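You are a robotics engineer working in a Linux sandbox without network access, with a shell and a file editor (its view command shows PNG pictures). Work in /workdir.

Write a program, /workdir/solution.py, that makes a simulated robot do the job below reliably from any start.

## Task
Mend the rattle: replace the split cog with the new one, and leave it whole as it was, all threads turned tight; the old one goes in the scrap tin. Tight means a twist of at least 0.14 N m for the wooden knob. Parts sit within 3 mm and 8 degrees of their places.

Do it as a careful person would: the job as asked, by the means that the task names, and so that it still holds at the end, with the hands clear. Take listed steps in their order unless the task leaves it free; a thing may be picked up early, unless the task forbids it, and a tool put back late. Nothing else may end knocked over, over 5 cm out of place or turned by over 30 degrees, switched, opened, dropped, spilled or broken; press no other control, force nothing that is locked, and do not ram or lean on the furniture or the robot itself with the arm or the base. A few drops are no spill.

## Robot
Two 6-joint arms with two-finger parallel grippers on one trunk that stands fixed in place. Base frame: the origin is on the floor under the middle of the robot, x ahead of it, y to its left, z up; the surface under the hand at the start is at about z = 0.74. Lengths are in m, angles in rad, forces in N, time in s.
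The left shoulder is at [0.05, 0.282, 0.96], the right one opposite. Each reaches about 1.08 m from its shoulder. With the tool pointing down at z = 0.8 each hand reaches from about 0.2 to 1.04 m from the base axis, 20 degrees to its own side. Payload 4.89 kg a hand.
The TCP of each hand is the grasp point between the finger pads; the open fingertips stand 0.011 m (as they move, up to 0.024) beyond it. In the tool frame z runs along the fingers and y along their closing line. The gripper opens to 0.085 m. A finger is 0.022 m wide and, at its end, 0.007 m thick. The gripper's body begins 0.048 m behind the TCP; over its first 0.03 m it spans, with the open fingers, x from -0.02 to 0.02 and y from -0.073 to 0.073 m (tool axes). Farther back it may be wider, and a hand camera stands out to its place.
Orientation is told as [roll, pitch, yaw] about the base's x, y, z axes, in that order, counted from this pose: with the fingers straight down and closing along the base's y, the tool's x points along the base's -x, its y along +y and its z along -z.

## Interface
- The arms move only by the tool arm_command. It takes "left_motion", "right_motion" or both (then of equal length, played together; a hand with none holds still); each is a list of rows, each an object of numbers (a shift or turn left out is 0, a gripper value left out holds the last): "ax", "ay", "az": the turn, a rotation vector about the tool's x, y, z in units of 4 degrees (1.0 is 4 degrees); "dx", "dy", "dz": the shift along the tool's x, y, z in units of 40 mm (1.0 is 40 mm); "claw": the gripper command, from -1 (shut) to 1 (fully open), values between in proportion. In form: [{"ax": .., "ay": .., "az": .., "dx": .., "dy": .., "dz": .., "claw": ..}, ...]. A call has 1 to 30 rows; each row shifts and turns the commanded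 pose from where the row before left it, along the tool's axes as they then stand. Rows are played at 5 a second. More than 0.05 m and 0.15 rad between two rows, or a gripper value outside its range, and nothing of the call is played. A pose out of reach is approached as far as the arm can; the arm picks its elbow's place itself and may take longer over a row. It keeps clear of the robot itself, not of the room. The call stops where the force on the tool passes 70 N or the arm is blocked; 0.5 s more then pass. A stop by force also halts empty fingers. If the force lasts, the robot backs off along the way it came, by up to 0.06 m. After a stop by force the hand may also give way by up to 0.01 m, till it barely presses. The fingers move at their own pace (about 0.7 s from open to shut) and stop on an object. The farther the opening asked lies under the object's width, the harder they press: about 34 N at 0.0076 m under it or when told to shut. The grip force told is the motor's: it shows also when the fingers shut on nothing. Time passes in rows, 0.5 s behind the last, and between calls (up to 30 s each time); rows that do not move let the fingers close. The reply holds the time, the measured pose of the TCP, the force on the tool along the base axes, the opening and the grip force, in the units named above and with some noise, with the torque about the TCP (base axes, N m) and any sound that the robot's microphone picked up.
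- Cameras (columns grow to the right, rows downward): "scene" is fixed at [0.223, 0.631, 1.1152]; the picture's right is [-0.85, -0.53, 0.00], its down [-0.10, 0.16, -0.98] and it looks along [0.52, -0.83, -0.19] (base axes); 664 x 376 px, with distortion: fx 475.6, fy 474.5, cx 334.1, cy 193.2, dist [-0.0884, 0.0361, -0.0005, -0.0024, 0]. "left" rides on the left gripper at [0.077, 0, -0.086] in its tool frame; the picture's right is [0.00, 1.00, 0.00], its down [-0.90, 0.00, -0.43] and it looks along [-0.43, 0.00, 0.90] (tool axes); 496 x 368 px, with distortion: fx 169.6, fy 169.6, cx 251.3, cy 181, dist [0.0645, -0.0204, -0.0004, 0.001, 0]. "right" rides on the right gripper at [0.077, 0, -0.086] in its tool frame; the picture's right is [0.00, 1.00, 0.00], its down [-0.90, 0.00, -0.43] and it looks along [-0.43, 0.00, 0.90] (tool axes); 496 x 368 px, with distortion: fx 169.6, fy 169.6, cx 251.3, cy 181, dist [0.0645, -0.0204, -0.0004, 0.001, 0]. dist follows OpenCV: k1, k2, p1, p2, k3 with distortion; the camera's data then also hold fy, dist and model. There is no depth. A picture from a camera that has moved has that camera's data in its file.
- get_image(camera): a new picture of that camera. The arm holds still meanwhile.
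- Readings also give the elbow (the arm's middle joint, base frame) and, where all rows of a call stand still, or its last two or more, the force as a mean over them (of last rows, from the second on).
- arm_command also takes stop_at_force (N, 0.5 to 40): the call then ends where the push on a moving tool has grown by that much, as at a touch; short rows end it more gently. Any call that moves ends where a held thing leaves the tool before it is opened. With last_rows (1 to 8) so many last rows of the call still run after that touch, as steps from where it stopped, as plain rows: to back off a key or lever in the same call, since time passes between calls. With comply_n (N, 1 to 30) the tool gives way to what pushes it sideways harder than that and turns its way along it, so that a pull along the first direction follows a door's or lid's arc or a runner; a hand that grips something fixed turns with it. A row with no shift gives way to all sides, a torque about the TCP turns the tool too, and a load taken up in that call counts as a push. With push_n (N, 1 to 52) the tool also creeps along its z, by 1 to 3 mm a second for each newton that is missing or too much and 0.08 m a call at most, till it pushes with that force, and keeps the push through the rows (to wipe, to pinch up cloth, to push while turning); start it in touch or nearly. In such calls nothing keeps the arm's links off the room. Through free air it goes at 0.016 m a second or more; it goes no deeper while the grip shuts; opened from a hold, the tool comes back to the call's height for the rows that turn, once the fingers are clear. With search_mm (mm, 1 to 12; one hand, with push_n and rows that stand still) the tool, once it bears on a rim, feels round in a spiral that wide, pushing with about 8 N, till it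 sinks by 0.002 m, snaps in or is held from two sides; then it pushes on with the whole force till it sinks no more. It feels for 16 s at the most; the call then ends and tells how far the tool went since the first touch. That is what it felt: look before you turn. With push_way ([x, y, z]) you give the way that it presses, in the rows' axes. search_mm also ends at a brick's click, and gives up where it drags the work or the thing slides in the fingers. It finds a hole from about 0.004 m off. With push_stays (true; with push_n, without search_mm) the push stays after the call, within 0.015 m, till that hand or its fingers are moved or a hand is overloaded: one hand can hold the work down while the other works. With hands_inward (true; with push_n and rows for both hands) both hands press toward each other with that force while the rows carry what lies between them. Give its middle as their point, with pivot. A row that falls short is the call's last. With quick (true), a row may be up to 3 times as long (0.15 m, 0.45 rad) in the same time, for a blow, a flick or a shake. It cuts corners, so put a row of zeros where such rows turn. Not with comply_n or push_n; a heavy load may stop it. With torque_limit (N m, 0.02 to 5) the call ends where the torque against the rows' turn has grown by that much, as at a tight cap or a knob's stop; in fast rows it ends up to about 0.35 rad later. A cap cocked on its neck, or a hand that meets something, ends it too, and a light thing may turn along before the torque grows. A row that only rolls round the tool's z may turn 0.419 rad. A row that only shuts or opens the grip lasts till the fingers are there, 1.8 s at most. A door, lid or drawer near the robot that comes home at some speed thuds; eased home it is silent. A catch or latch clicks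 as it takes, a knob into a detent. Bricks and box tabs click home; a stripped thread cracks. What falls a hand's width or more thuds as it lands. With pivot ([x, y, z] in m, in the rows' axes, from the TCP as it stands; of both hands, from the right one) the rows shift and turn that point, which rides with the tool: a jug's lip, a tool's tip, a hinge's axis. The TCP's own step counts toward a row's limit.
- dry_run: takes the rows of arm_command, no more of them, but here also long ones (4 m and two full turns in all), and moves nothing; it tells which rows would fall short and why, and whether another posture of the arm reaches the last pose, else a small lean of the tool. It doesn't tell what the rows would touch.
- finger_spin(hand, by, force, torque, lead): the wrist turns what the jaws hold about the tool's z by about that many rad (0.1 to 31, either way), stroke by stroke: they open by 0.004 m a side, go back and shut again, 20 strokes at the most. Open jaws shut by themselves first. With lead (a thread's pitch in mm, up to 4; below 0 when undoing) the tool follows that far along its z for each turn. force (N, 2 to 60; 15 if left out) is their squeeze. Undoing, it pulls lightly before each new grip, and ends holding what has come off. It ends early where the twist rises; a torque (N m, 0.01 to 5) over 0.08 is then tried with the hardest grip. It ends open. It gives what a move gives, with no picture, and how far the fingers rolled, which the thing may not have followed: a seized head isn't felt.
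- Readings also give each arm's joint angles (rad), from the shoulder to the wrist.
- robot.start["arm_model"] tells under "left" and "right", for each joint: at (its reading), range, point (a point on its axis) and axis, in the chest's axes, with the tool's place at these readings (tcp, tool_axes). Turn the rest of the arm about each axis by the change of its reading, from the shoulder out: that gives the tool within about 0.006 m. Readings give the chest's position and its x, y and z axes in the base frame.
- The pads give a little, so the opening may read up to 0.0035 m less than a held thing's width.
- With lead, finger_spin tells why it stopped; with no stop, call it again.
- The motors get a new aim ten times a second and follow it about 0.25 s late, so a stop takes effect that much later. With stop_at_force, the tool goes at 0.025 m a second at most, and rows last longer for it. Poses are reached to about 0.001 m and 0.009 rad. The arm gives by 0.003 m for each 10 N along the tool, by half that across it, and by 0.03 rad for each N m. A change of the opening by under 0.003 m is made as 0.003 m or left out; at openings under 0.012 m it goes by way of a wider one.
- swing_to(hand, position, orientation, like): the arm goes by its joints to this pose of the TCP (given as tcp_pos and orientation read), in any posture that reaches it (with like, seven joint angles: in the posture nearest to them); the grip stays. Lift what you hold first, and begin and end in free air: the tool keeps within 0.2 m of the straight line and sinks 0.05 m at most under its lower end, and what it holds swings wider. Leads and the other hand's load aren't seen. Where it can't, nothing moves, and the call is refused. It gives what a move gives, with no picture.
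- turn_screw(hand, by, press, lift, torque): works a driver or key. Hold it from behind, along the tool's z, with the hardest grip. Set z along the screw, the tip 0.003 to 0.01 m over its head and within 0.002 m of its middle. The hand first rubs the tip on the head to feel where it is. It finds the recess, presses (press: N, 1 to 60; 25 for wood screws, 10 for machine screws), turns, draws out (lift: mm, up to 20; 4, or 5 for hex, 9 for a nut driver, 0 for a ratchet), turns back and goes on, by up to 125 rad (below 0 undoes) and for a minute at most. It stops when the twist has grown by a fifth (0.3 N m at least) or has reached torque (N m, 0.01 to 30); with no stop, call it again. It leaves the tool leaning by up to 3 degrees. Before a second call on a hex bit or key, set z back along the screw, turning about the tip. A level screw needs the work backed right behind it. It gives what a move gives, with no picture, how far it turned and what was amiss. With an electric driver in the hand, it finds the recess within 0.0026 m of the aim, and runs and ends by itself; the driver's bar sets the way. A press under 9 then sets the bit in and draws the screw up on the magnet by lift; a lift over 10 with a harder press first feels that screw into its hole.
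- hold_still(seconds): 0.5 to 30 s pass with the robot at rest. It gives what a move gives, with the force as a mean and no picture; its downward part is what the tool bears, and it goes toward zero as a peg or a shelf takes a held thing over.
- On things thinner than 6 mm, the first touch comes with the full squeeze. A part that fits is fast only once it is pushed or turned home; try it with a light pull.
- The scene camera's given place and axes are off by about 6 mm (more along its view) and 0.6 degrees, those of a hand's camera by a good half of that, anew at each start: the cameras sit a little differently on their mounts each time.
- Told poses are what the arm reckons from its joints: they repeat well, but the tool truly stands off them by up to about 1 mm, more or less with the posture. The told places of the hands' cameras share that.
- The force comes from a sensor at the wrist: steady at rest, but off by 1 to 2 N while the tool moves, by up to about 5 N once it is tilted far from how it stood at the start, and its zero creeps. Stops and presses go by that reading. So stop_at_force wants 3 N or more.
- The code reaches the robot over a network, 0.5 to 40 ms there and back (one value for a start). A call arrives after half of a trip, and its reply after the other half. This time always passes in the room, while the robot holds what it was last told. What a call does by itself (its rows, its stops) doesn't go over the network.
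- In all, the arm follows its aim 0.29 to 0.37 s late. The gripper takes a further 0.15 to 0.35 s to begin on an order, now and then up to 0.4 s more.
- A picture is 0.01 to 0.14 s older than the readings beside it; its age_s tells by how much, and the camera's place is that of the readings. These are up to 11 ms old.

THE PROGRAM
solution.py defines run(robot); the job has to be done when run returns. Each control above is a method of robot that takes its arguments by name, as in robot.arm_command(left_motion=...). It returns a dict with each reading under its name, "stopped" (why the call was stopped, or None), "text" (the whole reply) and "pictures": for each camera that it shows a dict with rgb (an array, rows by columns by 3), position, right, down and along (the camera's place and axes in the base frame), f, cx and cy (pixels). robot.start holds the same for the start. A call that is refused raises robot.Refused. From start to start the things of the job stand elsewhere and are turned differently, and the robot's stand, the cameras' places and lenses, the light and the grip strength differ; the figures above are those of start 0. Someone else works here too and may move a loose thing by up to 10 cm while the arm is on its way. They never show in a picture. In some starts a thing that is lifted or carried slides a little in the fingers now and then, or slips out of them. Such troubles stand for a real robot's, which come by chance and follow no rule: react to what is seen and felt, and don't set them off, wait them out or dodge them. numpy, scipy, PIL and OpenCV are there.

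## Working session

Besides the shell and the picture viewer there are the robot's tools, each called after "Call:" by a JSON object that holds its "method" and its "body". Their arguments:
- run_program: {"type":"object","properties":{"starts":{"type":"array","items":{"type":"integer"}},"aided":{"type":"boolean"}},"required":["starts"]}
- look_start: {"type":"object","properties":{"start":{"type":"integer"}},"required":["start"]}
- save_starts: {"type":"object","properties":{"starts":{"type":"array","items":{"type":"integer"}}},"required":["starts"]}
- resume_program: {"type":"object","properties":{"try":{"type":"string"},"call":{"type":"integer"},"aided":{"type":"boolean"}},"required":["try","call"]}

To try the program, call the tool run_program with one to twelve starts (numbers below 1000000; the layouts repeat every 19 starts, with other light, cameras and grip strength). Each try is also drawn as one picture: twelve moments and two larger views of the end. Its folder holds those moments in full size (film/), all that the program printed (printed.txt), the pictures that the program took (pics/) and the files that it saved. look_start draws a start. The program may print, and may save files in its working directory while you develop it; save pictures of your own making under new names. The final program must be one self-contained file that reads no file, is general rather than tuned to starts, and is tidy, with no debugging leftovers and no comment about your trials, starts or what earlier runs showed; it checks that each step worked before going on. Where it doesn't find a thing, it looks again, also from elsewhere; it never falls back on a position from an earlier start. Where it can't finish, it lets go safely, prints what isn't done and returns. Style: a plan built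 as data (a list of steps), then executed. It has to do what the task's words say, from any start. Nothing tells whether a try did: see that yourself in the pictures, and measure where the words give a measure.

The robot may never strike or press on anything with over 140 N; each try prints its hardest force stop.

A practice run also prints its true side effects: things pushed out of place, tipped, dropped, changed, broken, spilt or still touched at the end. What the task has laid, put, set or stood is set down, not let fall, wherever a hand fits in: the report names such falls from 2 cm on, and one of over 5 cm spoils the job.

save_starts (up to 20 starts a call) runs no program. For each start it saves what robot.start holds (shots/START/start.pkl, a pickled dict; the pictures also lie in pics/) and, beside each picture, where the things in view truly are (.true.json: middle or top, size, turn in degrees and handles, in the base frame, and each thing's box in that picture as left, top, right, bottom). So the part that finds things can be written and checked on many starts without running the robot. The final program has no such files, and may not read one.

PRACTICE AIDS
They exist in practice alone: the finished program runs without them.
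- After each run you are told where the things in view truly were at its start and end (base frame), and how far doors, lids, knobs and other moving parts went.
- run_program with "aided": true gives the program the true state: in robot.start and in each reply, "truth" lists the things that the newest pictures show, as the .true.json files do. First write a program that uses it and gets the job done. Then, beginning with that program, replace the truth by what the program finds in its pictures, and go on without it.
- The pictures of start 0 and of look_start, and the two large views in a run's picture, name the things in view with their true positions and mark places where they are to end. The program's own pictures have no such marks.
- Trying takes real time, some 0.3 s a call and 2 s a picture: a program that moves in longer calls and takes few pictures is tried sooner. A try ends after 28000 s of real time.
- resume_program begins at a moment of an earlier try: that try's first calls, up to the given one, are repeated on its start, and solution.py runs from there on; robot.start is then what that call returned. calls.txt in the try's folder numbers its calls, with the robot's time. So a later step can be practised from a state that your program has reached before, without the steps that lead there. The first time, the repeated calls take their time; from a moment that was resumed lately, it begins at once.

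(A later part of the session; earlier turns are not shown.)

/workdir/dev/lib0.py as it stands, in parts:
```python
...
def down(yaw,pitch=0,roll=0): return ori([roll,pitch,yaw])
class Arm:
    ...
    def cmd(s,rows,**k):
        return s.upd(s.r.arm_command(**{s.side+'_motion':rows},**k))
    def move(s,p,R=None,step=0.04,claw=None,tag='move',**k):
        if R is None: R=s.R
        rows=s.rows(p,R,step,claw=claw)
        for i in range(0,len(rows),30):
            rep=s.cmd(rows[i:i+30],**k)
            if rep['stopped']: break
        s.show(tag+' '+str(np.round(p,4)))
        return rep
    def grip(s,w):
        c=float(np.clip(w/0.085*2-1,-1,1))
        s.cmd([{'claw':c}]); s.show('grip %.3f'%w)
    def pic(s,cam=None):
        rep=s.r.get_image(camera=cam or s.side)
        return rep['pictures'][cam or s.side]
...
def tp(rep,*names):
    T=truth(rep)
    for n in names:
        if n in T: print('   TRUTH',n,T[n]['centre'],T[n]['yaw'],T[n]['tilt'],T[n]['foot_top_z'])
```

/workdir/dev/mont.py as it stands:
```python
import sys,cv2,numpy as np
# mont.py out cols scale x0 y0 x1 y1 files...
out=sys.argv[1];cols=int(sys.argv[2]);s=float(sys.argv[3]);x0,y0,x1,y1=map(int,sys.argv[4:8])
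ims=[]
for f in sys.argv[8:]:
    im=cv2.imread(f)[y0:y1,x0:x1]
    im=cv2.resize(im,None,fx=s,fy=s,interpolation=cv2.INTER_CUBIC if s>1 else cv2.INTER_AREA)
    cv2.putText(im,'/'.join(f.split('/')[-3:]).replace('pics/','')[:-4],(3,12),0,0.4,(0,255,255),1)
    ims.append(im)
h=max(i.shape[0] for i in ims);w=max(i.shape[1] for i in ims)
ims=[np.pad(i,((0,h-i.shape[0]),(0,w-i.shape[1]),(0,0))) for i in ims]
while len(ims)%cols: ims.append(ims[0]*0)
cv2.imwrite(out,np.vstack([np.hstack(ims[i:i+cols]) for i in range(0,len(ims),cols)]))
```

Call:
{"method": "resume_program", "body": {"try": "runs/003_start1", "call": 44, "aided": true}}

```text
start 1: the program ran to its end; ended at 326 s after 49 calls; force stops 0; side effects: none; picture: runs/004_start1/film.png
truly, at the start (base frame, m): rattle frame middle [0.65, 0.089, 0.864], turned -90.0 degrees; rattle tongue middle [0.65, 0.068, 0.863], turned -90.0 degrees; cog middle [0.512, 0.034, 0.753], turned 63.0 degrees; top cheek middle [0.65, 0.089, 0.884], turned -90.0 degrees; brass collar middle [0.65, 0.145, 0.893], turned -90.0 degrees; wooden knob middle [0.65, 0.145, 0.914], turned -90.0 degrees; split cog middle [0.65, 0.145, 0.864], turned -90.0 degrees; scrap tin top [0.63, -0.24, 0.744], turned -90.0 degrees; scrap tin middle [0.63, -0.24, 0.754], turned -90.0 degrees; rattle handle middle [0.65, 0.145, 0.831], turned -90.0 degrees
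truly, at the end (base frame, m): rattle frame middle [0.649, 0.089, 0.864], turned -91.0 degrees; rattle tongue middle [0.649, 0.068, 0.863], turned -91.0 degrees; cog middle [0.512, 0.034, 0.753], turned 63.0 degrees; top cheek middle [0.55, 0.42, 0.745], turned 0.0 degrees; brass collar middle [0.62, 0.299, 0.745], turned -91.0 degrees; wooden knob middle [0.551, 0.3, 0.753], turned -88.0 degrees; split cog middle [0.65, 0.145, 0.864], turned -90.0 degrees; scrap tin top [0.63, -0.24, 0.744], turned -90.0 degrees; rattle handle middle [0.65, 0.145, 0.831], turned -89.0 degrees; leaflet middle [0.909, 0.108, 0.873], turned -81.0 degrees; scrap tin middle [0.63, -0.24, 0.754], turned -90.0 degrees
[-0.07  0.09 -0.01] open=0.048 gf=33.8 stop=None
move [0.55  0.42  0.745]: t=302.2 p=[0.5501 0.4205 0.7628] o=[0.004, 0.002, 0.0] F=[0.3 0.6 0.6] M=[-0.05  0.12  0.  ] open=0.048 gf=33.9 stop=stopped in row 7 (left hand): the force on the tool changed by as much as was asked; the commanded pose now lies on the row's line, as far along as the tool got
     ["stopped in row 7 (left hand): the force on the tool changed by as much as was asked; the commanded pose now lies on the row's line, as far along as the tool got"]
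grip 0.070: t=303.6 p=[0.5501 0.4205 0.7628] o=[0.004, 0.002, 0.0] F=[0.  0.2 0.1] M=[-0.03  0.02  0.  ] open=0.07 gf=0.0 stop=None
move [0.55 0.42 0.83]: t=304.7 p=[0.5497 0.4195 0.83  ] o=[0.0, 0.002, 0.0] F=[ 0.2  0.7 -0.4] M=[-0.1   0.04 -0.01] open=0.07 gf=0.0 stop=None
   TRUTH top cheek [0.55, 0.42, 0.745] 0.0 0 [0.74, 0.751]
move [0.55 0.42 0.98]: t=306.2 p=[0.5496 0.4204 0.9795] o=[0.0, 0.0, 0.0] F=[-0.1  0.3 -0.2] M=[-0.03 -0.02 -0.01] open=0.0853 gf=0.0 stop=None
move [0.65  0.145 0.98 ]: t=309.3 p=[0.6511 0.1455 0.9811] o=[0.0, -0.001, 0.0] F=[ 0.1  0.3 -0.4] M=[-0.06  0.04  0.  ] open=0.0853 gf=0.1 stop=None
move [0.65  0.145 0.92 ]: t=310.4 p=[0.6495 0.1449 0.9201] o=[0.0, 0.0, 0.0] F=[ 0.2  0.1 -0.4] M=[-0.01  0.04  0.  ] open=0.0853 gf=0.1 stop=None
move [0.72  0.145 0.91 ]: t=311.5 p=[0.7203 0.1452 0.9105] o=[0.0, 0.002, 0.0] F=[ 0.1  0.4 -0.2] M=[-0.05  0.   -0.01] open=0.0853 gf=0.0 stop=None
move [0.72 0.05 0.91]: t=312.7 p=[0.7194 0.0501 0.9102] o=[0.002, 0.0, 0.0] F=[ 0.3  0.2 -0.6] M=[-0.04  0.06  0.  ] open=0.0853 gf=0.2 stop=None
move [0.65  0.145 0.93 ]: t=314.9 p=[0.6505 0.1433 0.9295] o=[0.0, -0.002, 0.0] F=[ 0.2  0.  -0.6] M=[0.   0.03 0.  ] open=0.0853 gf=0.1 stop=None
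move [0.65  0.145 0.92 ]: t=318.0 p=[0.6502 0.145  0.9191] o=[-0.005, -0.003, -1.576] F=[ 0.4  0.5 -0.5] M=[-0.08  0.05  0.  ] open=0.0853 gf=0.0 stop=None
move [0.65  0.075 0.92 ]: t=319.1 p=[0.6501 0.0753 0.9202] o=[0.005, 0.002, -1.566] F=[-0.1  0.7 -0.7] M=[-0.14 -0.01  0.01] open=0.0853 gf=0.0 stop=None
move [0.65  0.145 0.93 ]: t=322.1 p=[0.65   0.1449 0.93  ] o=[-0.004, 0.002, 0.0] F=[ 0.2 -0.2 -0.5] M=[0.02 0.04 0.  ] open=0.0853 gf=0.1 stop=None
move [0.65  0.145 0.92 ]: t=325.2 p=[0.6497 0.1448 0.9201] o=[0.0, 0.0, 1.576] F=[ 0.2  0.3 -0.1] M=[-0.03  0.04 -0.01] open=0.0853 gf=0.1 stop=None
move [0.65 0.21 0.9 ]: t=326.3 p=[0.651  0.2099 0.9   ] o=[-0.002, 0.002, 1.564] F=[ 0.   0.6 -0.1] M=[-0.06 -0.02  0.04] open=0.0853 gf=0.0 stop=None
```

```bash
cd /workdir; head -c 4200 runs/004_start1/printed.txt | grep -v '^     \['| cut -c1-170; python3 dev/mont.py dev/a.png 3 1.3 0 0 496 368 $(ls runs/004_start1/pics/*left.png | tail -9)
```

```text
move [0.65  0.145 0.98 ]: t=269.7 p=[0.6502 0.1446 0.9798] o=[0.002, -0.009, -0.003] F=[ 0.2  0.4 -1.2] M=[-0.07  0.03  0.  ] open=0.0281 gf=33.8 stop=None
move [0.62 0.3  0.98]: t=271.2 p=[0.6197 0.2998 0.9797] o=[0.0, 0.002, 0.005] F=[-0.2  0.2 -0.7] M=[-0.05 -0.02 -0.02] open=0.0281 gf=33.5 stop=None
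move [0.62  0.3   0.775]: t=273.0 p=[0.6195 0.2992 0.7751] o=[0.0, 0.005, -0.005] F=[ 0.5  0.4 -0.6] M=[-0.07  0.07  0.  ] open=0.0281 gf=34.0 stop=None
move [0.62  0.3   0.745]: t=274.6 p=[0.6201 0.2996 0.7631] o=[0.0, 0.003, -0.005] F=[0.  0.2 0.4] M=[-0.07 -0.06 -0.01] open=0.0281 gf=33.8 stop=stopped in row 6 (left ha
grip 0.050: t=275.9 p=[0.6201 0.2996 0.7631] o=[0.0, 0.003, -0.005] F=[-0.3  0.3 -0.4] M=[-0.06 -0.03 -0.01] open=0.05 gf=0.0 stop=None
move [0.62 0.3  0.8 ]: t=276.8 p=[0.619  0.3006 0.7999] o=[-0.004, -0.002, 0.004] F=[ 0.1  0.4 -0.5] M=[-0.06  0.05 -0.01] open=0.05 gf=0.1 stop=None
   TRUTH brass collar [0.62, 0.299, 0.745] -91.0 0 [0.74, 0.75]
move [0.62 0.3  0.98]: t=278.4 p=[0.6201 0.2998 0.9802] o=[0.002, -0.004, 0.003] F=[ 0.   0.2 -0.6] M=[-0.02  0.04 -0.02] open=0.05 gf=0.0 stop=None
move [0.65  0.089 0.98 ]: t=281.5 p=[0.6492 0.0882 0.9794] o=[-0.002, 0.007, -1.576] F=[0.2 0.4 0.1] M=[-0.06  0.05  0.  ] open=0.068 gf=0.2 stop=None
move [0.649 0.089 0.93 ]: t=282.6 p=[0.6499 0.089  0.9305] o=[-0.002, -0.007, -1.565] F=[0.4 0.2 0. ] M=[-0.02  0.06  0.01] open=0.068 gf=0.1 stop=None
move [0.649 0.089 0.901]: t=284.4 p=[0.6487 0.0893 0.9005] o=[0.003, 0.0, -1.574] F=[0.3 0.1 0.1] M=[-0.01  0.08  0.01] open=0.068 gf=0.0 stop=None
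grip 0.000: t=286.4 p=[0.6491 0.0889 0.9007] o=[0.003, 0.0, -1.574] F=[ 0.3  0.1 -0.1] M=[-0.05  0.07  0.01] open=0.048 gf=33.4 stop=None
move [0.649 0.089 0.905]: t=287.6 p=[0.6492 0.0891 0.9045] o=[0.003, 0.0, -1.574] F=[ 0.3  0.  -1. ] M=[-0.02  0.06 -0.02] open=0.048 gf=33.6 stop=None
   TRUTH top cheek [0.649, 0.089, 0.888] -91.0 1 [0.881, 0.895]
   TRUTH rattle frame [0.649, 0.089, 0.864] -91.0 0 [0.84, 0.888]
   TRUTH rattle handle [0.65, 0.145, 0.831] -89.0 0 [0.75, 0.913]
move [0.649 0.089 0.91 ]: t=288.9 p=[0.6493 0.0889 0.9101] o=[-0.002, 0.005, -1.566] F=[ 0.3  0.5 -1. ] M=[-0.07  0.06 -0.01] open=0.048 gf=33.9 stop=None
   TRUTH top cheek [0.649, 0.089, 0.893] -90.0 1 [0.887, 0.9]
   TRUTH rattle frame [0.649, 0.089, 0.864] -91.0 0 [0.84, 0.888]
   TRUTH rattle handle [0.65, 0.145, 0.831] -89.0 0 [0.75, 0.913]
move [0.649 0.089 0.92 ]: t=290.6 p=[0.6486 0.0889 0.9202] o=[-0.003, -0.003, -1.572] F=[ 0.3  0.2 -1.1] M=[-0.04  0.07 -0.01] open=0.048 gf=33.4 stop=None
   TRUTH top cheek [0.649, 0.089, 0.903] -91.0 1 [0.896, 0.911]
   TRUTH rattle frame [0.649, 0.089, 0.864] -91.0 0 [0.84, 0.888]
   TRUTH rattle handle [0.65, 0.145, 0.831] -89.0 0 [0.75, 0.913]
move [0.649 0.089 0.95 ]: t=294.2 p=[0.6483 0.089  0.9501] o=[-0.003, -0.003, -1.572] F=[ 0.5  0.2 -1.5] M=[-0.05  0.09  0.  ] open=0.048 gf=33.0 stop=None
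   TRUTH top cheek [0.648, 0.089, 0.933] -91.0 1 [0.926, 0.94]
   TRUTH rattle frame [0.649, 0.089, 0.864] -91.0 0 [0.84, 0.888]
   TRUTH rattle handle [0.65, 0.145, 0.831] -89.0 0 [0.75, 0.913]
move [0.649 0.089 1.   ]: t=295.3 p=[0.6485 0.0889 1.0002] o=[0.003, 0.003, -1.573] F=[ 0.1  0.3 -1.3] M=[-0.04  0.03 -0.03] open=0.048 gf=33.2 stop=None
move [0.55 0.42 1.  ]: t=298.4 p=[0.5494 0.4199 0.9998] o=[-0.003, -0.002, 0.002] F=[ 0.3  0.1 -0.8] M=[ 0.01  0.05 -0.01] open=0.048 gf=33.6 stop=None
move [0.55 0.42 0.78]: t=300.2 p=[0.5499 0.4205 0.7808] o=[0.002, -0.002, 0.0] F=[ 0.6  0.5 -0.4] M=[-0.07  0.09 -0.01] open=0.048 gf=33.8 stop=None
move [0.55  0.42  0.745]: t=302.2 p=[0.5501 0.4205 0.7628] o=[0.004, 0.002, 0.0] F=[0.3 0.6 0.6] M=[-0.05  0.12  0.  ] open=0.048 gf=33.9 stop=stopped in row 7 (left hand
```

View /workdir/dev/a.png

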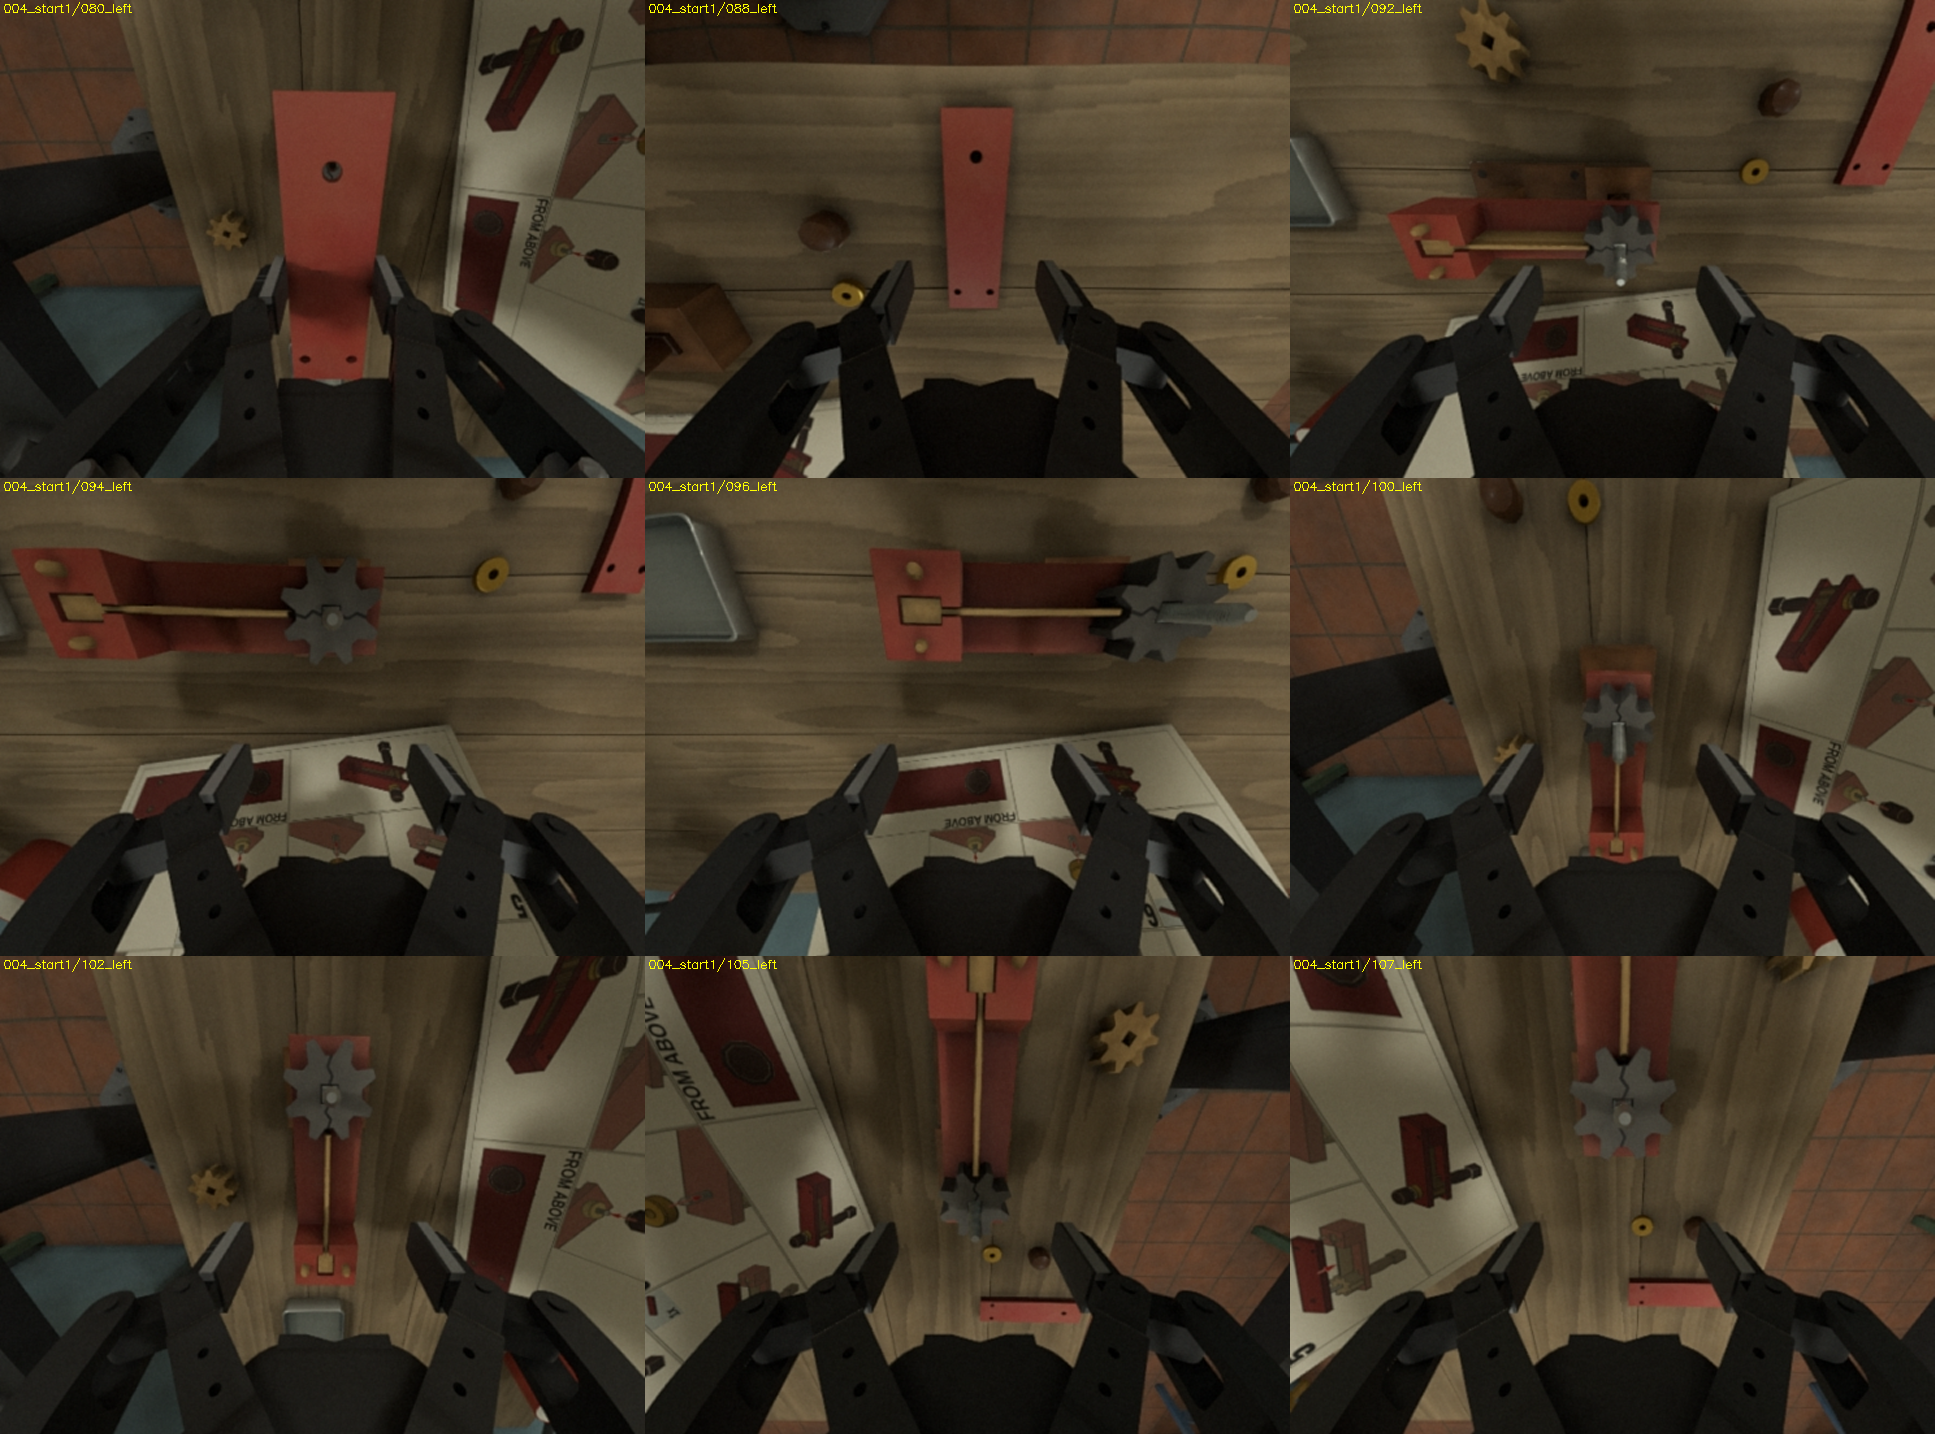

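```bash
cd /workdir; cat > dev/cam.py <<'E'
import json,cv2,numpy as np
class Cam:
    def __init__(s,d,rgb=None):
        s.p=np.array(d['position'],float); s.R=np.array([d['right'],d['down'],d['along']],float).T
        u,_,v=np.linalg.svd(s.R); s.R=u@v
        s.fx=d['f'];s.fy=d.get('fy',d['f']);s.cx=d['cx'];s.cy=d['cy'];s.k=np.array(d.get('dist',[0]*5),float);s.rgb=rgb if rgb is not None else d.get('rgb')
    def proj(s,P):
        q=(np.asarray(P,float)-s.p)@s.R; z=np.maximum(q[...,2],1e-4);x=q[...,0]/z;y=q[...,1]/z
        k1,k2,p1,p2,k3=s.k;r2=np.minimum(x*x+y*y,4.0);g=1+k1*r2+k2*r2**2+k3*r2**3
        return np.stack([s.fx*(x*g+2*p1*x*y+p2*(r2+2*x*x))+s.cx,s.fy*(y*g+p1*(r2+2*y*y)+2*p2*x*y)+s.cy],-1)
    def top(s,c,z,hx,hy,res):
        xs=np.arange(-hx,hx+1e-9,res);ys=np.arange(-hy,hy+1e-9,res)
        X,Y=np.meshgrid(c[0]+xs,c[1]+ys,indexing='ij')
        uv=s.proj(np.stack([X,Y,X*0+z],-1)).astype(np.float32)
        return cv2.remap(s.rgb,uv[...,0],uv[...,1],cv2.INTER_CUBIC)
def load(f):
    f=f[:-4] if f.endswith('.png') else f
    return Cam(json.load(open(f+'.json')),cv2.imread(f+'.png')[...,::-1].copy())
def grid(im,step,res):
    im=im.copy();h,w=im.shape[:2];n=int(round(step/res))
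    for i in range((h//2)%n,h,n): im[i,::3]=(0,255,255)
    for i in range((w//2)%n,w,n): im[::3,i]=(0,255,255)
    im[h//2,:]=(0,255,0);im[:,w//2]=(0,255,0)
    return im
E
python3 - <<'E'
import sys;sys.path.insert(0,'dev')
from cam import *
res=0.00015
A=[load('runs/004_start1/pics/094_left').top([0.65,0.089],0.877,0.035,0.1,res),load('runs/004_start1/pics/096_left').top([0.65,0.089],0.877,0.035,0.1,res),
load('runs/004_start1/pics/080_left').top([0.6483,0.089],0.938,0.035,0.1,res)]
cv2.imwrite('dev/a.png',np.vstack([grid(np.clip(a*1.5,0,255).astype(np.uint8),0.01005,res) for a in A])[...,::-1])
E
cat dev/lib0.py > solution.py; cat >> solution.py <<'E'
def run(robot):
    L=Arm(robot,'left')
    L.move([0.65,0.145,0.95],down(np.pi/2));
    L.move([0.65,0.145,0.95],down(0));
    L.move([0.65,0.145,0.95],down(-np.pi/2),claw=0.6);
    L.move([0.65,0.145,0.878],down(-np.pi/2),step=0.005,stop_at_force=4); L.pic()
    L.grip(0.0); L.pic()
    for z in (0.89,0.91,0.95):
        L.move([0.65,0.145,z],down(-np.pi/2),step=0.003); tp(robot.get_image(camera='left'),'split cog','rattle frame','rattle handle','rattle tongue')
    L.move([0.65,0.145,0.98],down(-np.pi/2));
    L.move([0.63,-0.24,0.98],down(-np.pi/2));
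    L.move([0.63,-0.24,0.85],down(-np.pi/2));L.pic()
    L.move([0.63,-0.24,0.80],down(-np.pi/2));
    L.move([0.63,-0.24,0.76],down(-np.pi/2),step=0.004,stop_at_force=4);
    L.grip(0.06); 
    L.move([0.63,-0.24,0.85],down(-np.pi/2));tp(robot.get_image(camera='left'),'split cog')
    L.move([0.63,-0.24,0.98],down(-np.pi/2),claw=1);
    L.move([0.65,0.145,0.98],down(-np.pi/2));
    L.move([0.65,0.145,0.90],down(-np.pi/2)); L.pic()
    L.move([0.65,0.145,0.95],down(-np.pi/2)); 
    L.move([0.65,0.075,0.95],down(-np.pi/2)); 
    L.move([0.65,0.075,0.90],down(-np.pi/2)); L.pic()
    L.move([0.65,0.075,0.96],down(-np.pi/2)); 
    L.move([0.65,0.145,0.96],down(0)); 
    L.move([0.65,0.145,0.90],down(0)); L.pic()
    L.move([0.58,0.145,0.90],down(0)); L.pic()
    L.move([0.58,0.145,0.84],down(0)); L.pic()
    L.move([0.58,0.145,0.97],down(0));
E
```

```text
(no output)
```

View /workdir/dev/a.png

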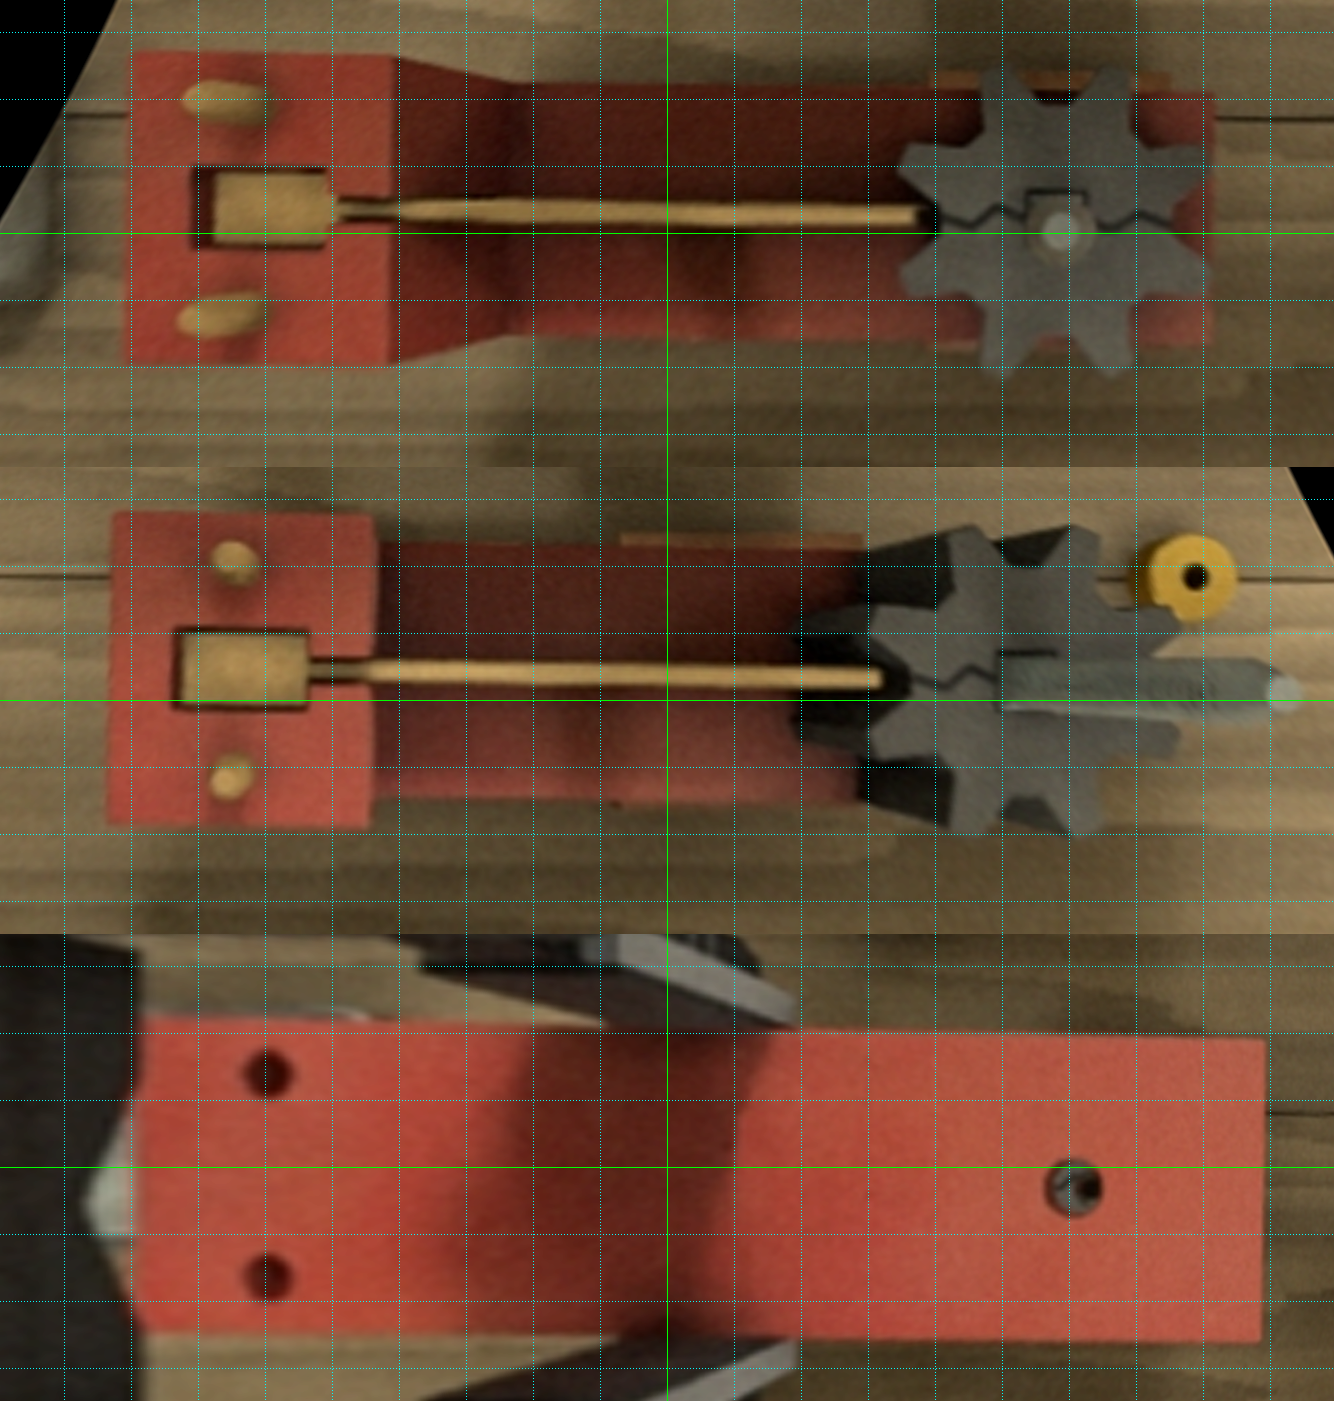

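Call:
{"method": "resume_program", "body": {"try": "runs/004_start1", "call": 93, "aided": true}}

```text
start 1: the program ran to its end; ended at 373 s after 41 calls; force stops 0; side effects: rattle old cog was dropped, not set down; picture: runs/005_start1/film.png
truly, at the start (base frame, m): rattle frame middle [0.65, 0.089, 0.864], turned -90.0 degrees; rattle tongue middle [0.65, 0.068, 0.863], turned -90.0 degrees; cog middle [0.512, 0.034, 0.753], turned 63.0 degrees; top cheek middle [0.65, 0.089, 0.884], turned -90.0 degrees; brass collar middle [0.65, 0.145, 0.893], turned -90.0 degrees; wooden knob middle [0.65, 0.145, 0.914], turned -90.0 degrees; split cog middle [0.65, 0.145, 0.864], turned -90.0 degrees; scrap tin top [0.63, -0.24, 0.744], turned -90.0 degrees; scrap tin middle [0.63, -0.24, 0.754], turned -90.0 degrees; rattle handle middle [0.65, 0.145, 0.831], turned -90.0 degrees
truly, at the end (base frame, m): rattle frame middle [0.649, 0.089, 0.864], turned -91.0 degrees; rattle tongue middle [0.649, 0.068, 0.863], turned -91.0 degrees; cog middle [0.512, 0.034, 0.753], turned 63.0 degrees; top cheek middle [0.55, 0.42, 0.745], turned 0.0 degrees; brass collar middle [0.62, 0.299, 0.745], turned -91.0 degrees; wooden knob middle [0.551, 0.3, 0.753], turned -88.0 degrees; split cog middle [0.64, -0.094, 0.753], turned -97.0 degrees; scrap tin top [0.63, -0.24, 0.744], turned -90.0 degrees; rattle handle middle [0.65, 0.145, 0.831], turned -89.0 degrees; scrap tin middle [0.63, -0.24, 0.754], turned -90.0 degrees; leaflet middle [0.909, 0.108, 0.873], turned -81.0 degrees
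.6394 -0.0934  0.9778] o=[0.002, -0.019, -1.588] F=[ 1.1  5.  -3.2] M=[-0.38  0.   -0.31] open=0.0604 gf=0.1 stop=None
     ['heard: thud']
move [ 0.63 -0.24  0.85]: t=356.2 p=[ 0.6393 -0.0937  0.9778] o=[0.004, -0.018, -1.581] F=[ 1.5  5.8 -2.6] M=[-0.46  0.03 -0.33] open=0.0604 gf=0.1 stop=None
     ['left hand out of reach, approached as far as the arm can: row 1 (row 1: the arm would meet the other arm; short by 0.038 m and 0.0 rad)']
   TRUTH split cog [0.64, -0.094, 0.753] -97.0 0 [0.74, 0.766]
move [ 0.63 -0.24  0.98]: t=357.8 p=[ 0.6387 -0.0937  0.975 ] o=[0.011, -0.016, -1.583] F=[ 1.5  6.7 -6.7] M=[-0.56 -0.23 -0.42] open=0.0848 gf=0.1 stop=None
     ['left hand out of reach, approached as far as the arm can: row 1 (row 1: the arm would meet the other arm; short by 0.037 m and 0.0 rad)']
move [0.65  0.145 0.98 ]: t=359.6 p=[0.6467 0.1443 0.9863] o=[-0.005, 0.009, -1.559] F=[ 0.   0.2 -0.4] M=[-0.04  0.01 -0.01] open=0.0853 gf=0.1 stop=None
move [0.65  0.145 0.9  ]: t=360.9 p=[0.6496 0.1454 0.9005] o=[-0.003, 0.007, -1.567] F=[ 0.1  0.2 -0.3] M=[-0.04  0.01 -0.01] open=0.0853 gf=0.1 stop=None
move [0.65  0.145 0.95 ]: t=361.9 p=[0.6503 0.1453 0.95  ] o=[0.003, 0.0, -1.576] F=[ 0.   0.1 -0.8] M=[-0.01 -0.01 -0.01] open=0.0853 gf=0.0 stop=None
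move [0.65  0.075 0.95 ]: t=363.0 p=[0.6499 0.0755 0.9497] o=[-0.004, 0.0, -1.567] F=[ 0.2  0.4 -0.5] M=[-0.07  0.03  0.  ] open=0.0853 gf=0.0 stop=None
move [0.65  0.075 0.9  ]: t=364.1 p=[0.6499 0.0736 0.9002] o=[-0.005, -0.002, -1.569] F=[ 0.3  0.5 -0.3] M=[-0.06  0.05  0.  ] open=0.0853 gf=0.1 stop=None
move [0.65  0.075 0.96 ]: t=365.1 p=[0.6494 0.0758 0.96  ] o=[0.009, -0.002, -1.578] F=[ 0.3  0.  -0.7] M=[ 0.01  0.06 -0.01] open=0.0853 gf=0.1 stop=None
move [0.65  0.145 0.96 ]: t=368.2 p=[0.6499 0.1448 0.9603] o=[0.001, 0.0, 0.004] F=[ 0.1  0.3 -0.6] M=[-0.04  0.01  0.  ] open=0.0853 gf=0.0 stop=None
move [0.65  0.145 0.9  ]: t=369.2 p=[0.6498 0.1454 0.9001] o=[0.001, 0.0, 0.002] F=[ 0.1  0.1 -0.6] M=[-0.01  0.03 -0.01] open=0.0853 gf=0.2 stop=None
move [0.58  0.145 0.9  ]: t=370.3 p=[0.5801 0.1448 0.8999] o=[0.001, -0.002, 0.002] F=[ 0.5  0.4 -0.5] M=[-0.07  0.08 -0.01] open=0.0853 gf=0.1 stop=None
move [0.58  0.145 0.84 ]: t=371.4 p=[0.5799 0.1451 0.84  ] o=[-0.004, 0.007, -0.007] F=[ 0.5  0.3 -0.3] M=[-0.04  0.08 -0.01] open=0.0853 gf=0.0 stop=None
move [0.58  0.145 0.97 ]: t=372.9 p=[0.5792 0.1445 0.9703] o=[0.007, -0.002, 0.002] F=[ 0.2  0.4 -0.9] M=[-0.04  0.05 -0.01] open=0.0853 gf=0.0 stop=None
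```

```bash
cd /workdir; head -c 3300 runs/005_start1/printed.txt | grep -v '^     \['| cut -c1-170; F=$(ls runs/005_start1/pics/*left.png); python3 dev/mont.py dev/a.png 3 2 100 20 400 290 $(echo "$F" | sed -n '2p;5p') $(echo "$F" | tail -5|head -4)
```

```text
move [0.65  0.145 0.95 ]: t=327.7 p=[0.6496 0.1449 0.9501] o=[-0.002, -0.002, 1.575] F=[-0.1  0.6 -0.4] M=[-0.08  0.01  0.  ] open=0.0853 gf=0.0 stop=None
move [0.65  0.145 0.95 ]: t=330.8 p=[0.6496 0.1447 0.9505] o=[0.0, 0.0, -0.002] F=[ 0.1  0.5 -0.5] M=[-0.07  0.03 -0.02] open=0.0853 gf=0.2 stop=None
move [0.65  0.145 0.95 ]: t=333.8 p=[0.6497 0.1445 0.9501] o=[-0.003, -0.002, -1.571] F=[ 0.1  0.3 -0.3] M=[-0.06  0.04 -0.01] open=0.068 gf=0.1 stop=None
move [0.65  0.145 0.878]: t=337.5 p=[0.6497 0.1449 0.8781] o=[-0.003, -0.002, -1.571] F=[ 0.2  0.3 -0.1] M=[-0.03  0.04 -0.01] open=0.068 gf=0.0 stop=None
grip 0.000: t=339.4 p=[0.6496 0.1449 0.8782] o=[0.0, 0.002, -1.571] F=[ 0.2  0.1 -0.3] M=[-0.01  0.04  0.  ] open=0.0496 gf=33.9 stop=None
move [0.65  0.145 0.89 ]: t=340.9 p=[0.6497 0.1448 0.8898] o=[0.0, 0.002, -1.571] F=[ 0.1  0.2 -0.9] M=[-0.03  0.04 -0.02] open=0.0496 gf=33.7 stop=None
   TRUTH split cog [0.65, 0.145, 0.876] -90.0 0 [0.863, 0.889]
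   TRUTH rattle frame [0.649, 0.089, 0.864] -91.0 0 [0.84, 0.888]
   TRUTH rattle handle [0.65, 0.145, 0.831] -89.0 0 [0.75, 0.913]
   TRUTH rattle tongue [0.649, 0.068, 0.863] -91.0 0 [0.851, 0.876]
move [0.65  0.145 0.91 ]: t=342.9 p=[0.6498 0.1448 0.9099] o=[0.0, 0.002, -1.571] F=[ 0.3  0.  -0.8] M=[-0.01  0.06 -0.01] open=0.0496 gf=33.8 stop=None
   TRUTH split cog [0.65, 0.145, 0.896] -90.0 0 [0.883, 0.909]
   TRUTH rattle frame [0.649, 0.089, 0.864] -91.0 0 [0.84, 0.888]
   TRUTH rattle handle [0.65, 0.145, 0.831] -89.0 0 [0.75, 0.913]
   TRUTH rattle tongue [0.649, 0.068, 0.863] -91.0 0 [0.851, 0.876]
move [0.65  0.145 0.95 ]: t=346.4 p=[0.6502 0.1452 0.9508] o=[0.0, 0.002, -1.571] F=[ 0.   0.4 -1.2] M=[-0.07  0.02 -0.02] open=0.0496 gf=33.7 stop=None
   TRUTH split cog [0.65, 0.145, 0.937] -90.0 0 [0.924, 0.95]
   TRUTH rattle frame [0.649, 0.089, 0.864] -91.0 0 [0.84, 0.888]
   TRUTH rattle handle [0.65, 0.145, 0.831] -89.0 0 [0.75, 0.913]
   TRUTH rattle tongue [0.649, 0.068, 0.863] -91.0 0 [0.851, 0.876]
move [0.65  0.145 0.98 ]: t=347.3 p=[0.65   0.1451 0.9795] o=[-0.005, -0.006, -1.571] F=[-0.1  0.3 -0.7] M=[-0.04 -0.01 -0.03] open=0.0496 gf=33.8 stop=None
move [ 0.63 -0.24  0.98]: t=349.4 p=[ 0.6383 -0.0922  0.9798] o=[-0.004, -0.013, -1.578] F=[1.5 5.7 0.5] M=[-0.47  0.21 -0.32] open=0.0496 gf=33.7 stop=None
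move [ 0.63 -0.24  0.85]: t=350.2 p=[ 0.6387 -0.0936  0.9794] o=[-0.002, -0.014, -1.579] F=[0.5 6.5 0.1] M=[-0.56  0.15 -0.37] open=0.0496 gf=33.7 stop=None
move [ 0.63 -0.24  0.8 ]: t=351.1 p=[ 0.6387 -0.0936  0.9794] o=[-0.002, -0.014, -1.579] F=[0.5 6.4 0.2] M=[-0.54  0.14 -0.37] open=0.0496 gf=33.8 stop=None
move [ 0.63 -0.24  0.76]: t=353.7 p=[ 0.6387 -0.0936  0.9794] o=[0.0, -0.014, -1.579] F=[0.4 6.4 0.2] M=[-0.55  0.12 -0.36] open=0.0496 gf=33.3 stop=None
```

View /workdir/dev/a.png

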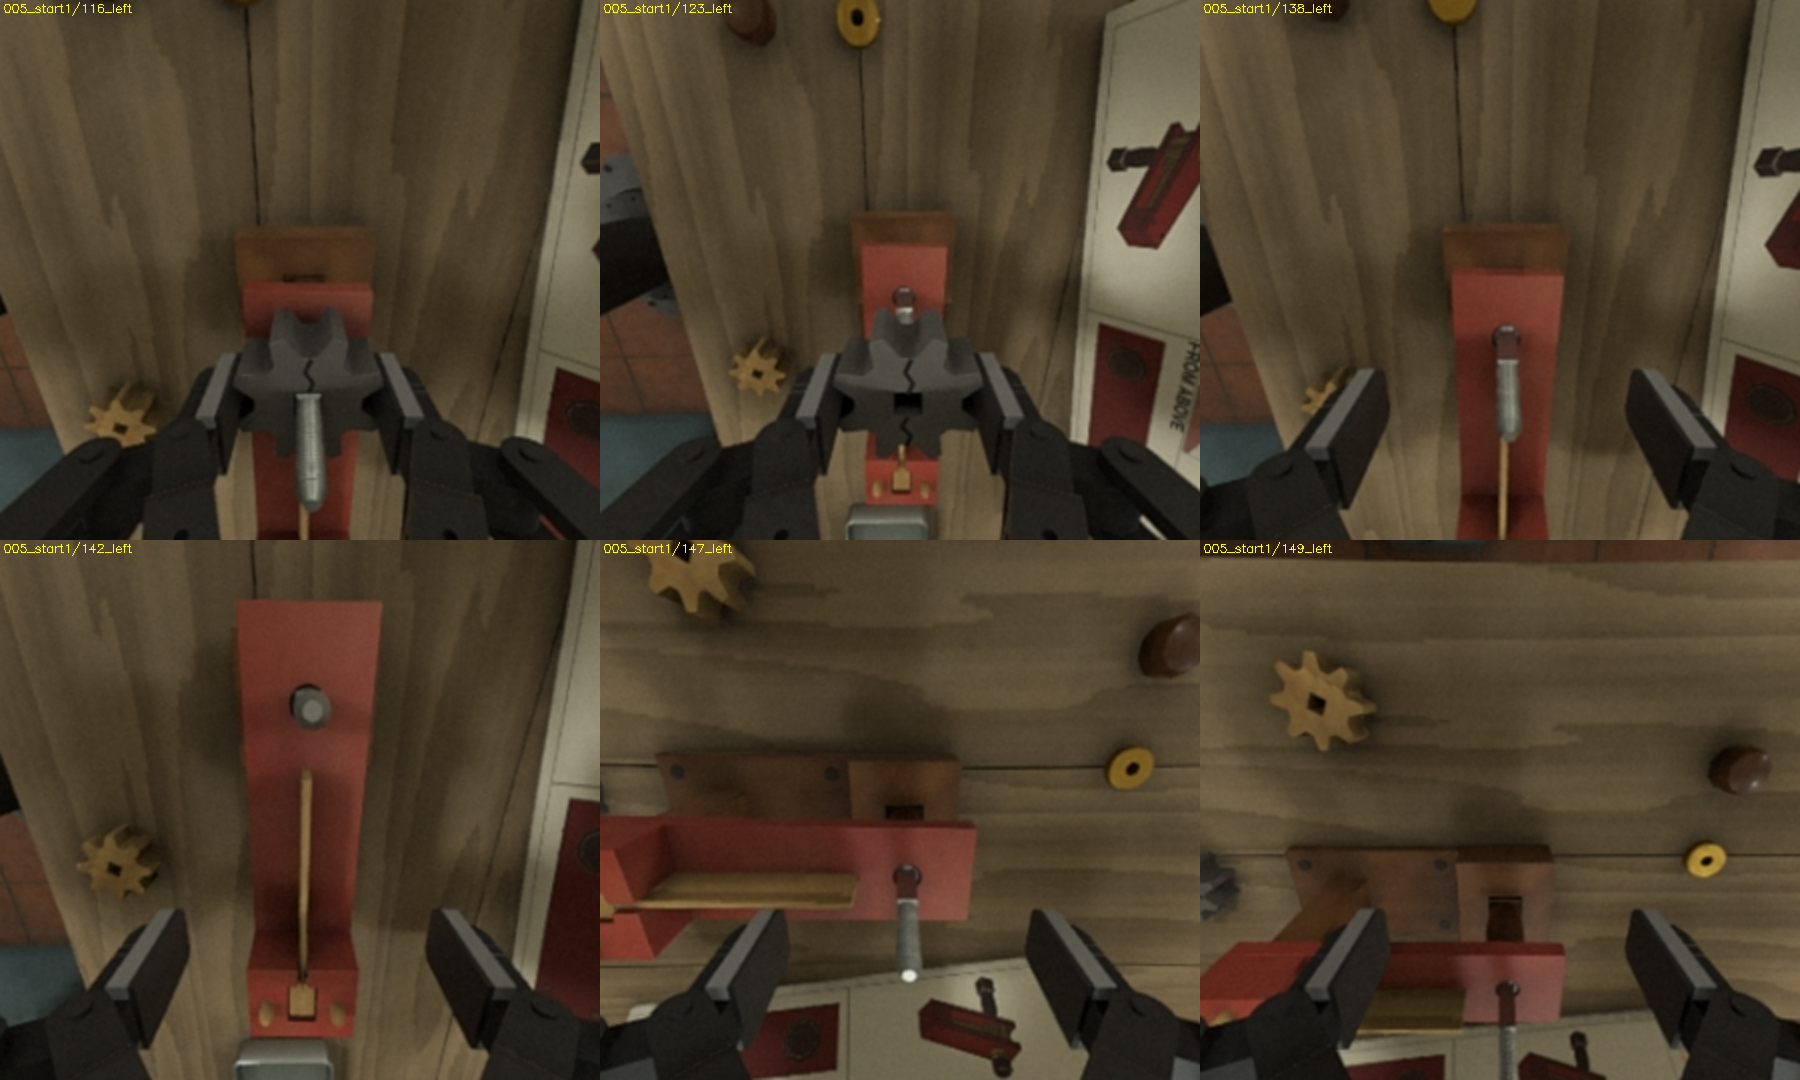

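```bash
cd /workdir; cat > dev/lib1.py <<'E'
class Arm2(Arm):
    """tracks the commanded pose"""
    def __init__(s,robot,side):
        super().__init__(robot,side); s.sync()
    def sync(s): s.cp=s.p.copy(); s.cR=s.R.copy()
    def move(s,p,R=None,step=0.04,claw=None,tag='move',quiet=False,**k):
        if R is None: R=s.cR
        mp,mR=s.p,s.R; s.p,s.R=s.cp,s.cR
        rows=s.rows(p,R,step,claw=claw); p0=s.cp.copy(); p=np.array(p,float)
        for i in range(0,len(rows),30):
            rep=s.cmd(rows[i:i+30],**k)
            if rep['stopped']: break
        s.cp=p.copy(); s.cR=R
        if rep['stopped']:
            u=(p-p0)/np.linalg.norm(p-p0); s.cp=p0+u*((s.p-p0)@u)
        if not quiet: s.brief(tag+' '+str(np.round(p,4)))
        return rep
    def brief(s,tag):
        e=np.round((s.p-s.cp)*1000,1); a=np.round(Rot.from_matrix(s.R@s.cR.T).as_rotvec()*1000).astype(int)
        ex=[l[:110] for l in s.rep['text'].split('\n') if not l.startswith(('left_','right_','chest','t:','left joints','right joints','stopped in row'))]
        print(f"{tag} z={s.p[2]:.4f} e={e} a={a} F={s.F} M={s.M} w={s.open}",'STOP' if s.rep['stopped'] else '',ex or '')
    def grip(s,w):
        c=float(np.clip(w/0.085*2-1,-1,1))
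        s.cmd([{'claw':c}]); s.brief('grip %.3f'%w)
E
cat dev/lib0.py dev/lib1.py > solution.py; cat >> solution.py <<'E'
def run(robot):
    R=Arm2(robot,'right'); L=Arm2(robot,'left')
    R.move([0.35,-0.50,1.08],down(0))
    rng=np.random.default_rng(0)
    for i in range(5):
        p=np.array([0.55,0.33,0.95])+rng.uniform(-.04,.04,3); y=rng.uniform(-1.6,1.6)
        L.move(p,down(y))
        L.cmd([{},{}]); L.brief('  still')
        for j in range(2):
            L.move(L.cp+(p-L.p),down(y)@L.R.T@L.cR,quiet=True); print('    corr',np.round((L.p-p)*1000,1),np.round(Rot.from_matrix(L.R@down(y).T).as_rotvec()*1000))
        L.move(p+[0,0,-0.02],down(y),step=0.005)
    L.move([0.55,0.33,0.80],down(0))
    for w in (0.085,0.075,0.065,0.055,0.045,0.035,0.025,0.0):
        L.grip(w)
        L.move([0.55,0.33,0.772],down(0),quiet=True)
        L.move([0.55,0.33,0.745],down(0),step=0.002,stop_at_force=3)
        L.move(L.cp+[0,0,0.02],quiet=True)
    print(robot.dry_run(left_motion=[{'dy':-14.0,'dx':-3.0}]))
E
```

```text
(no output)
```

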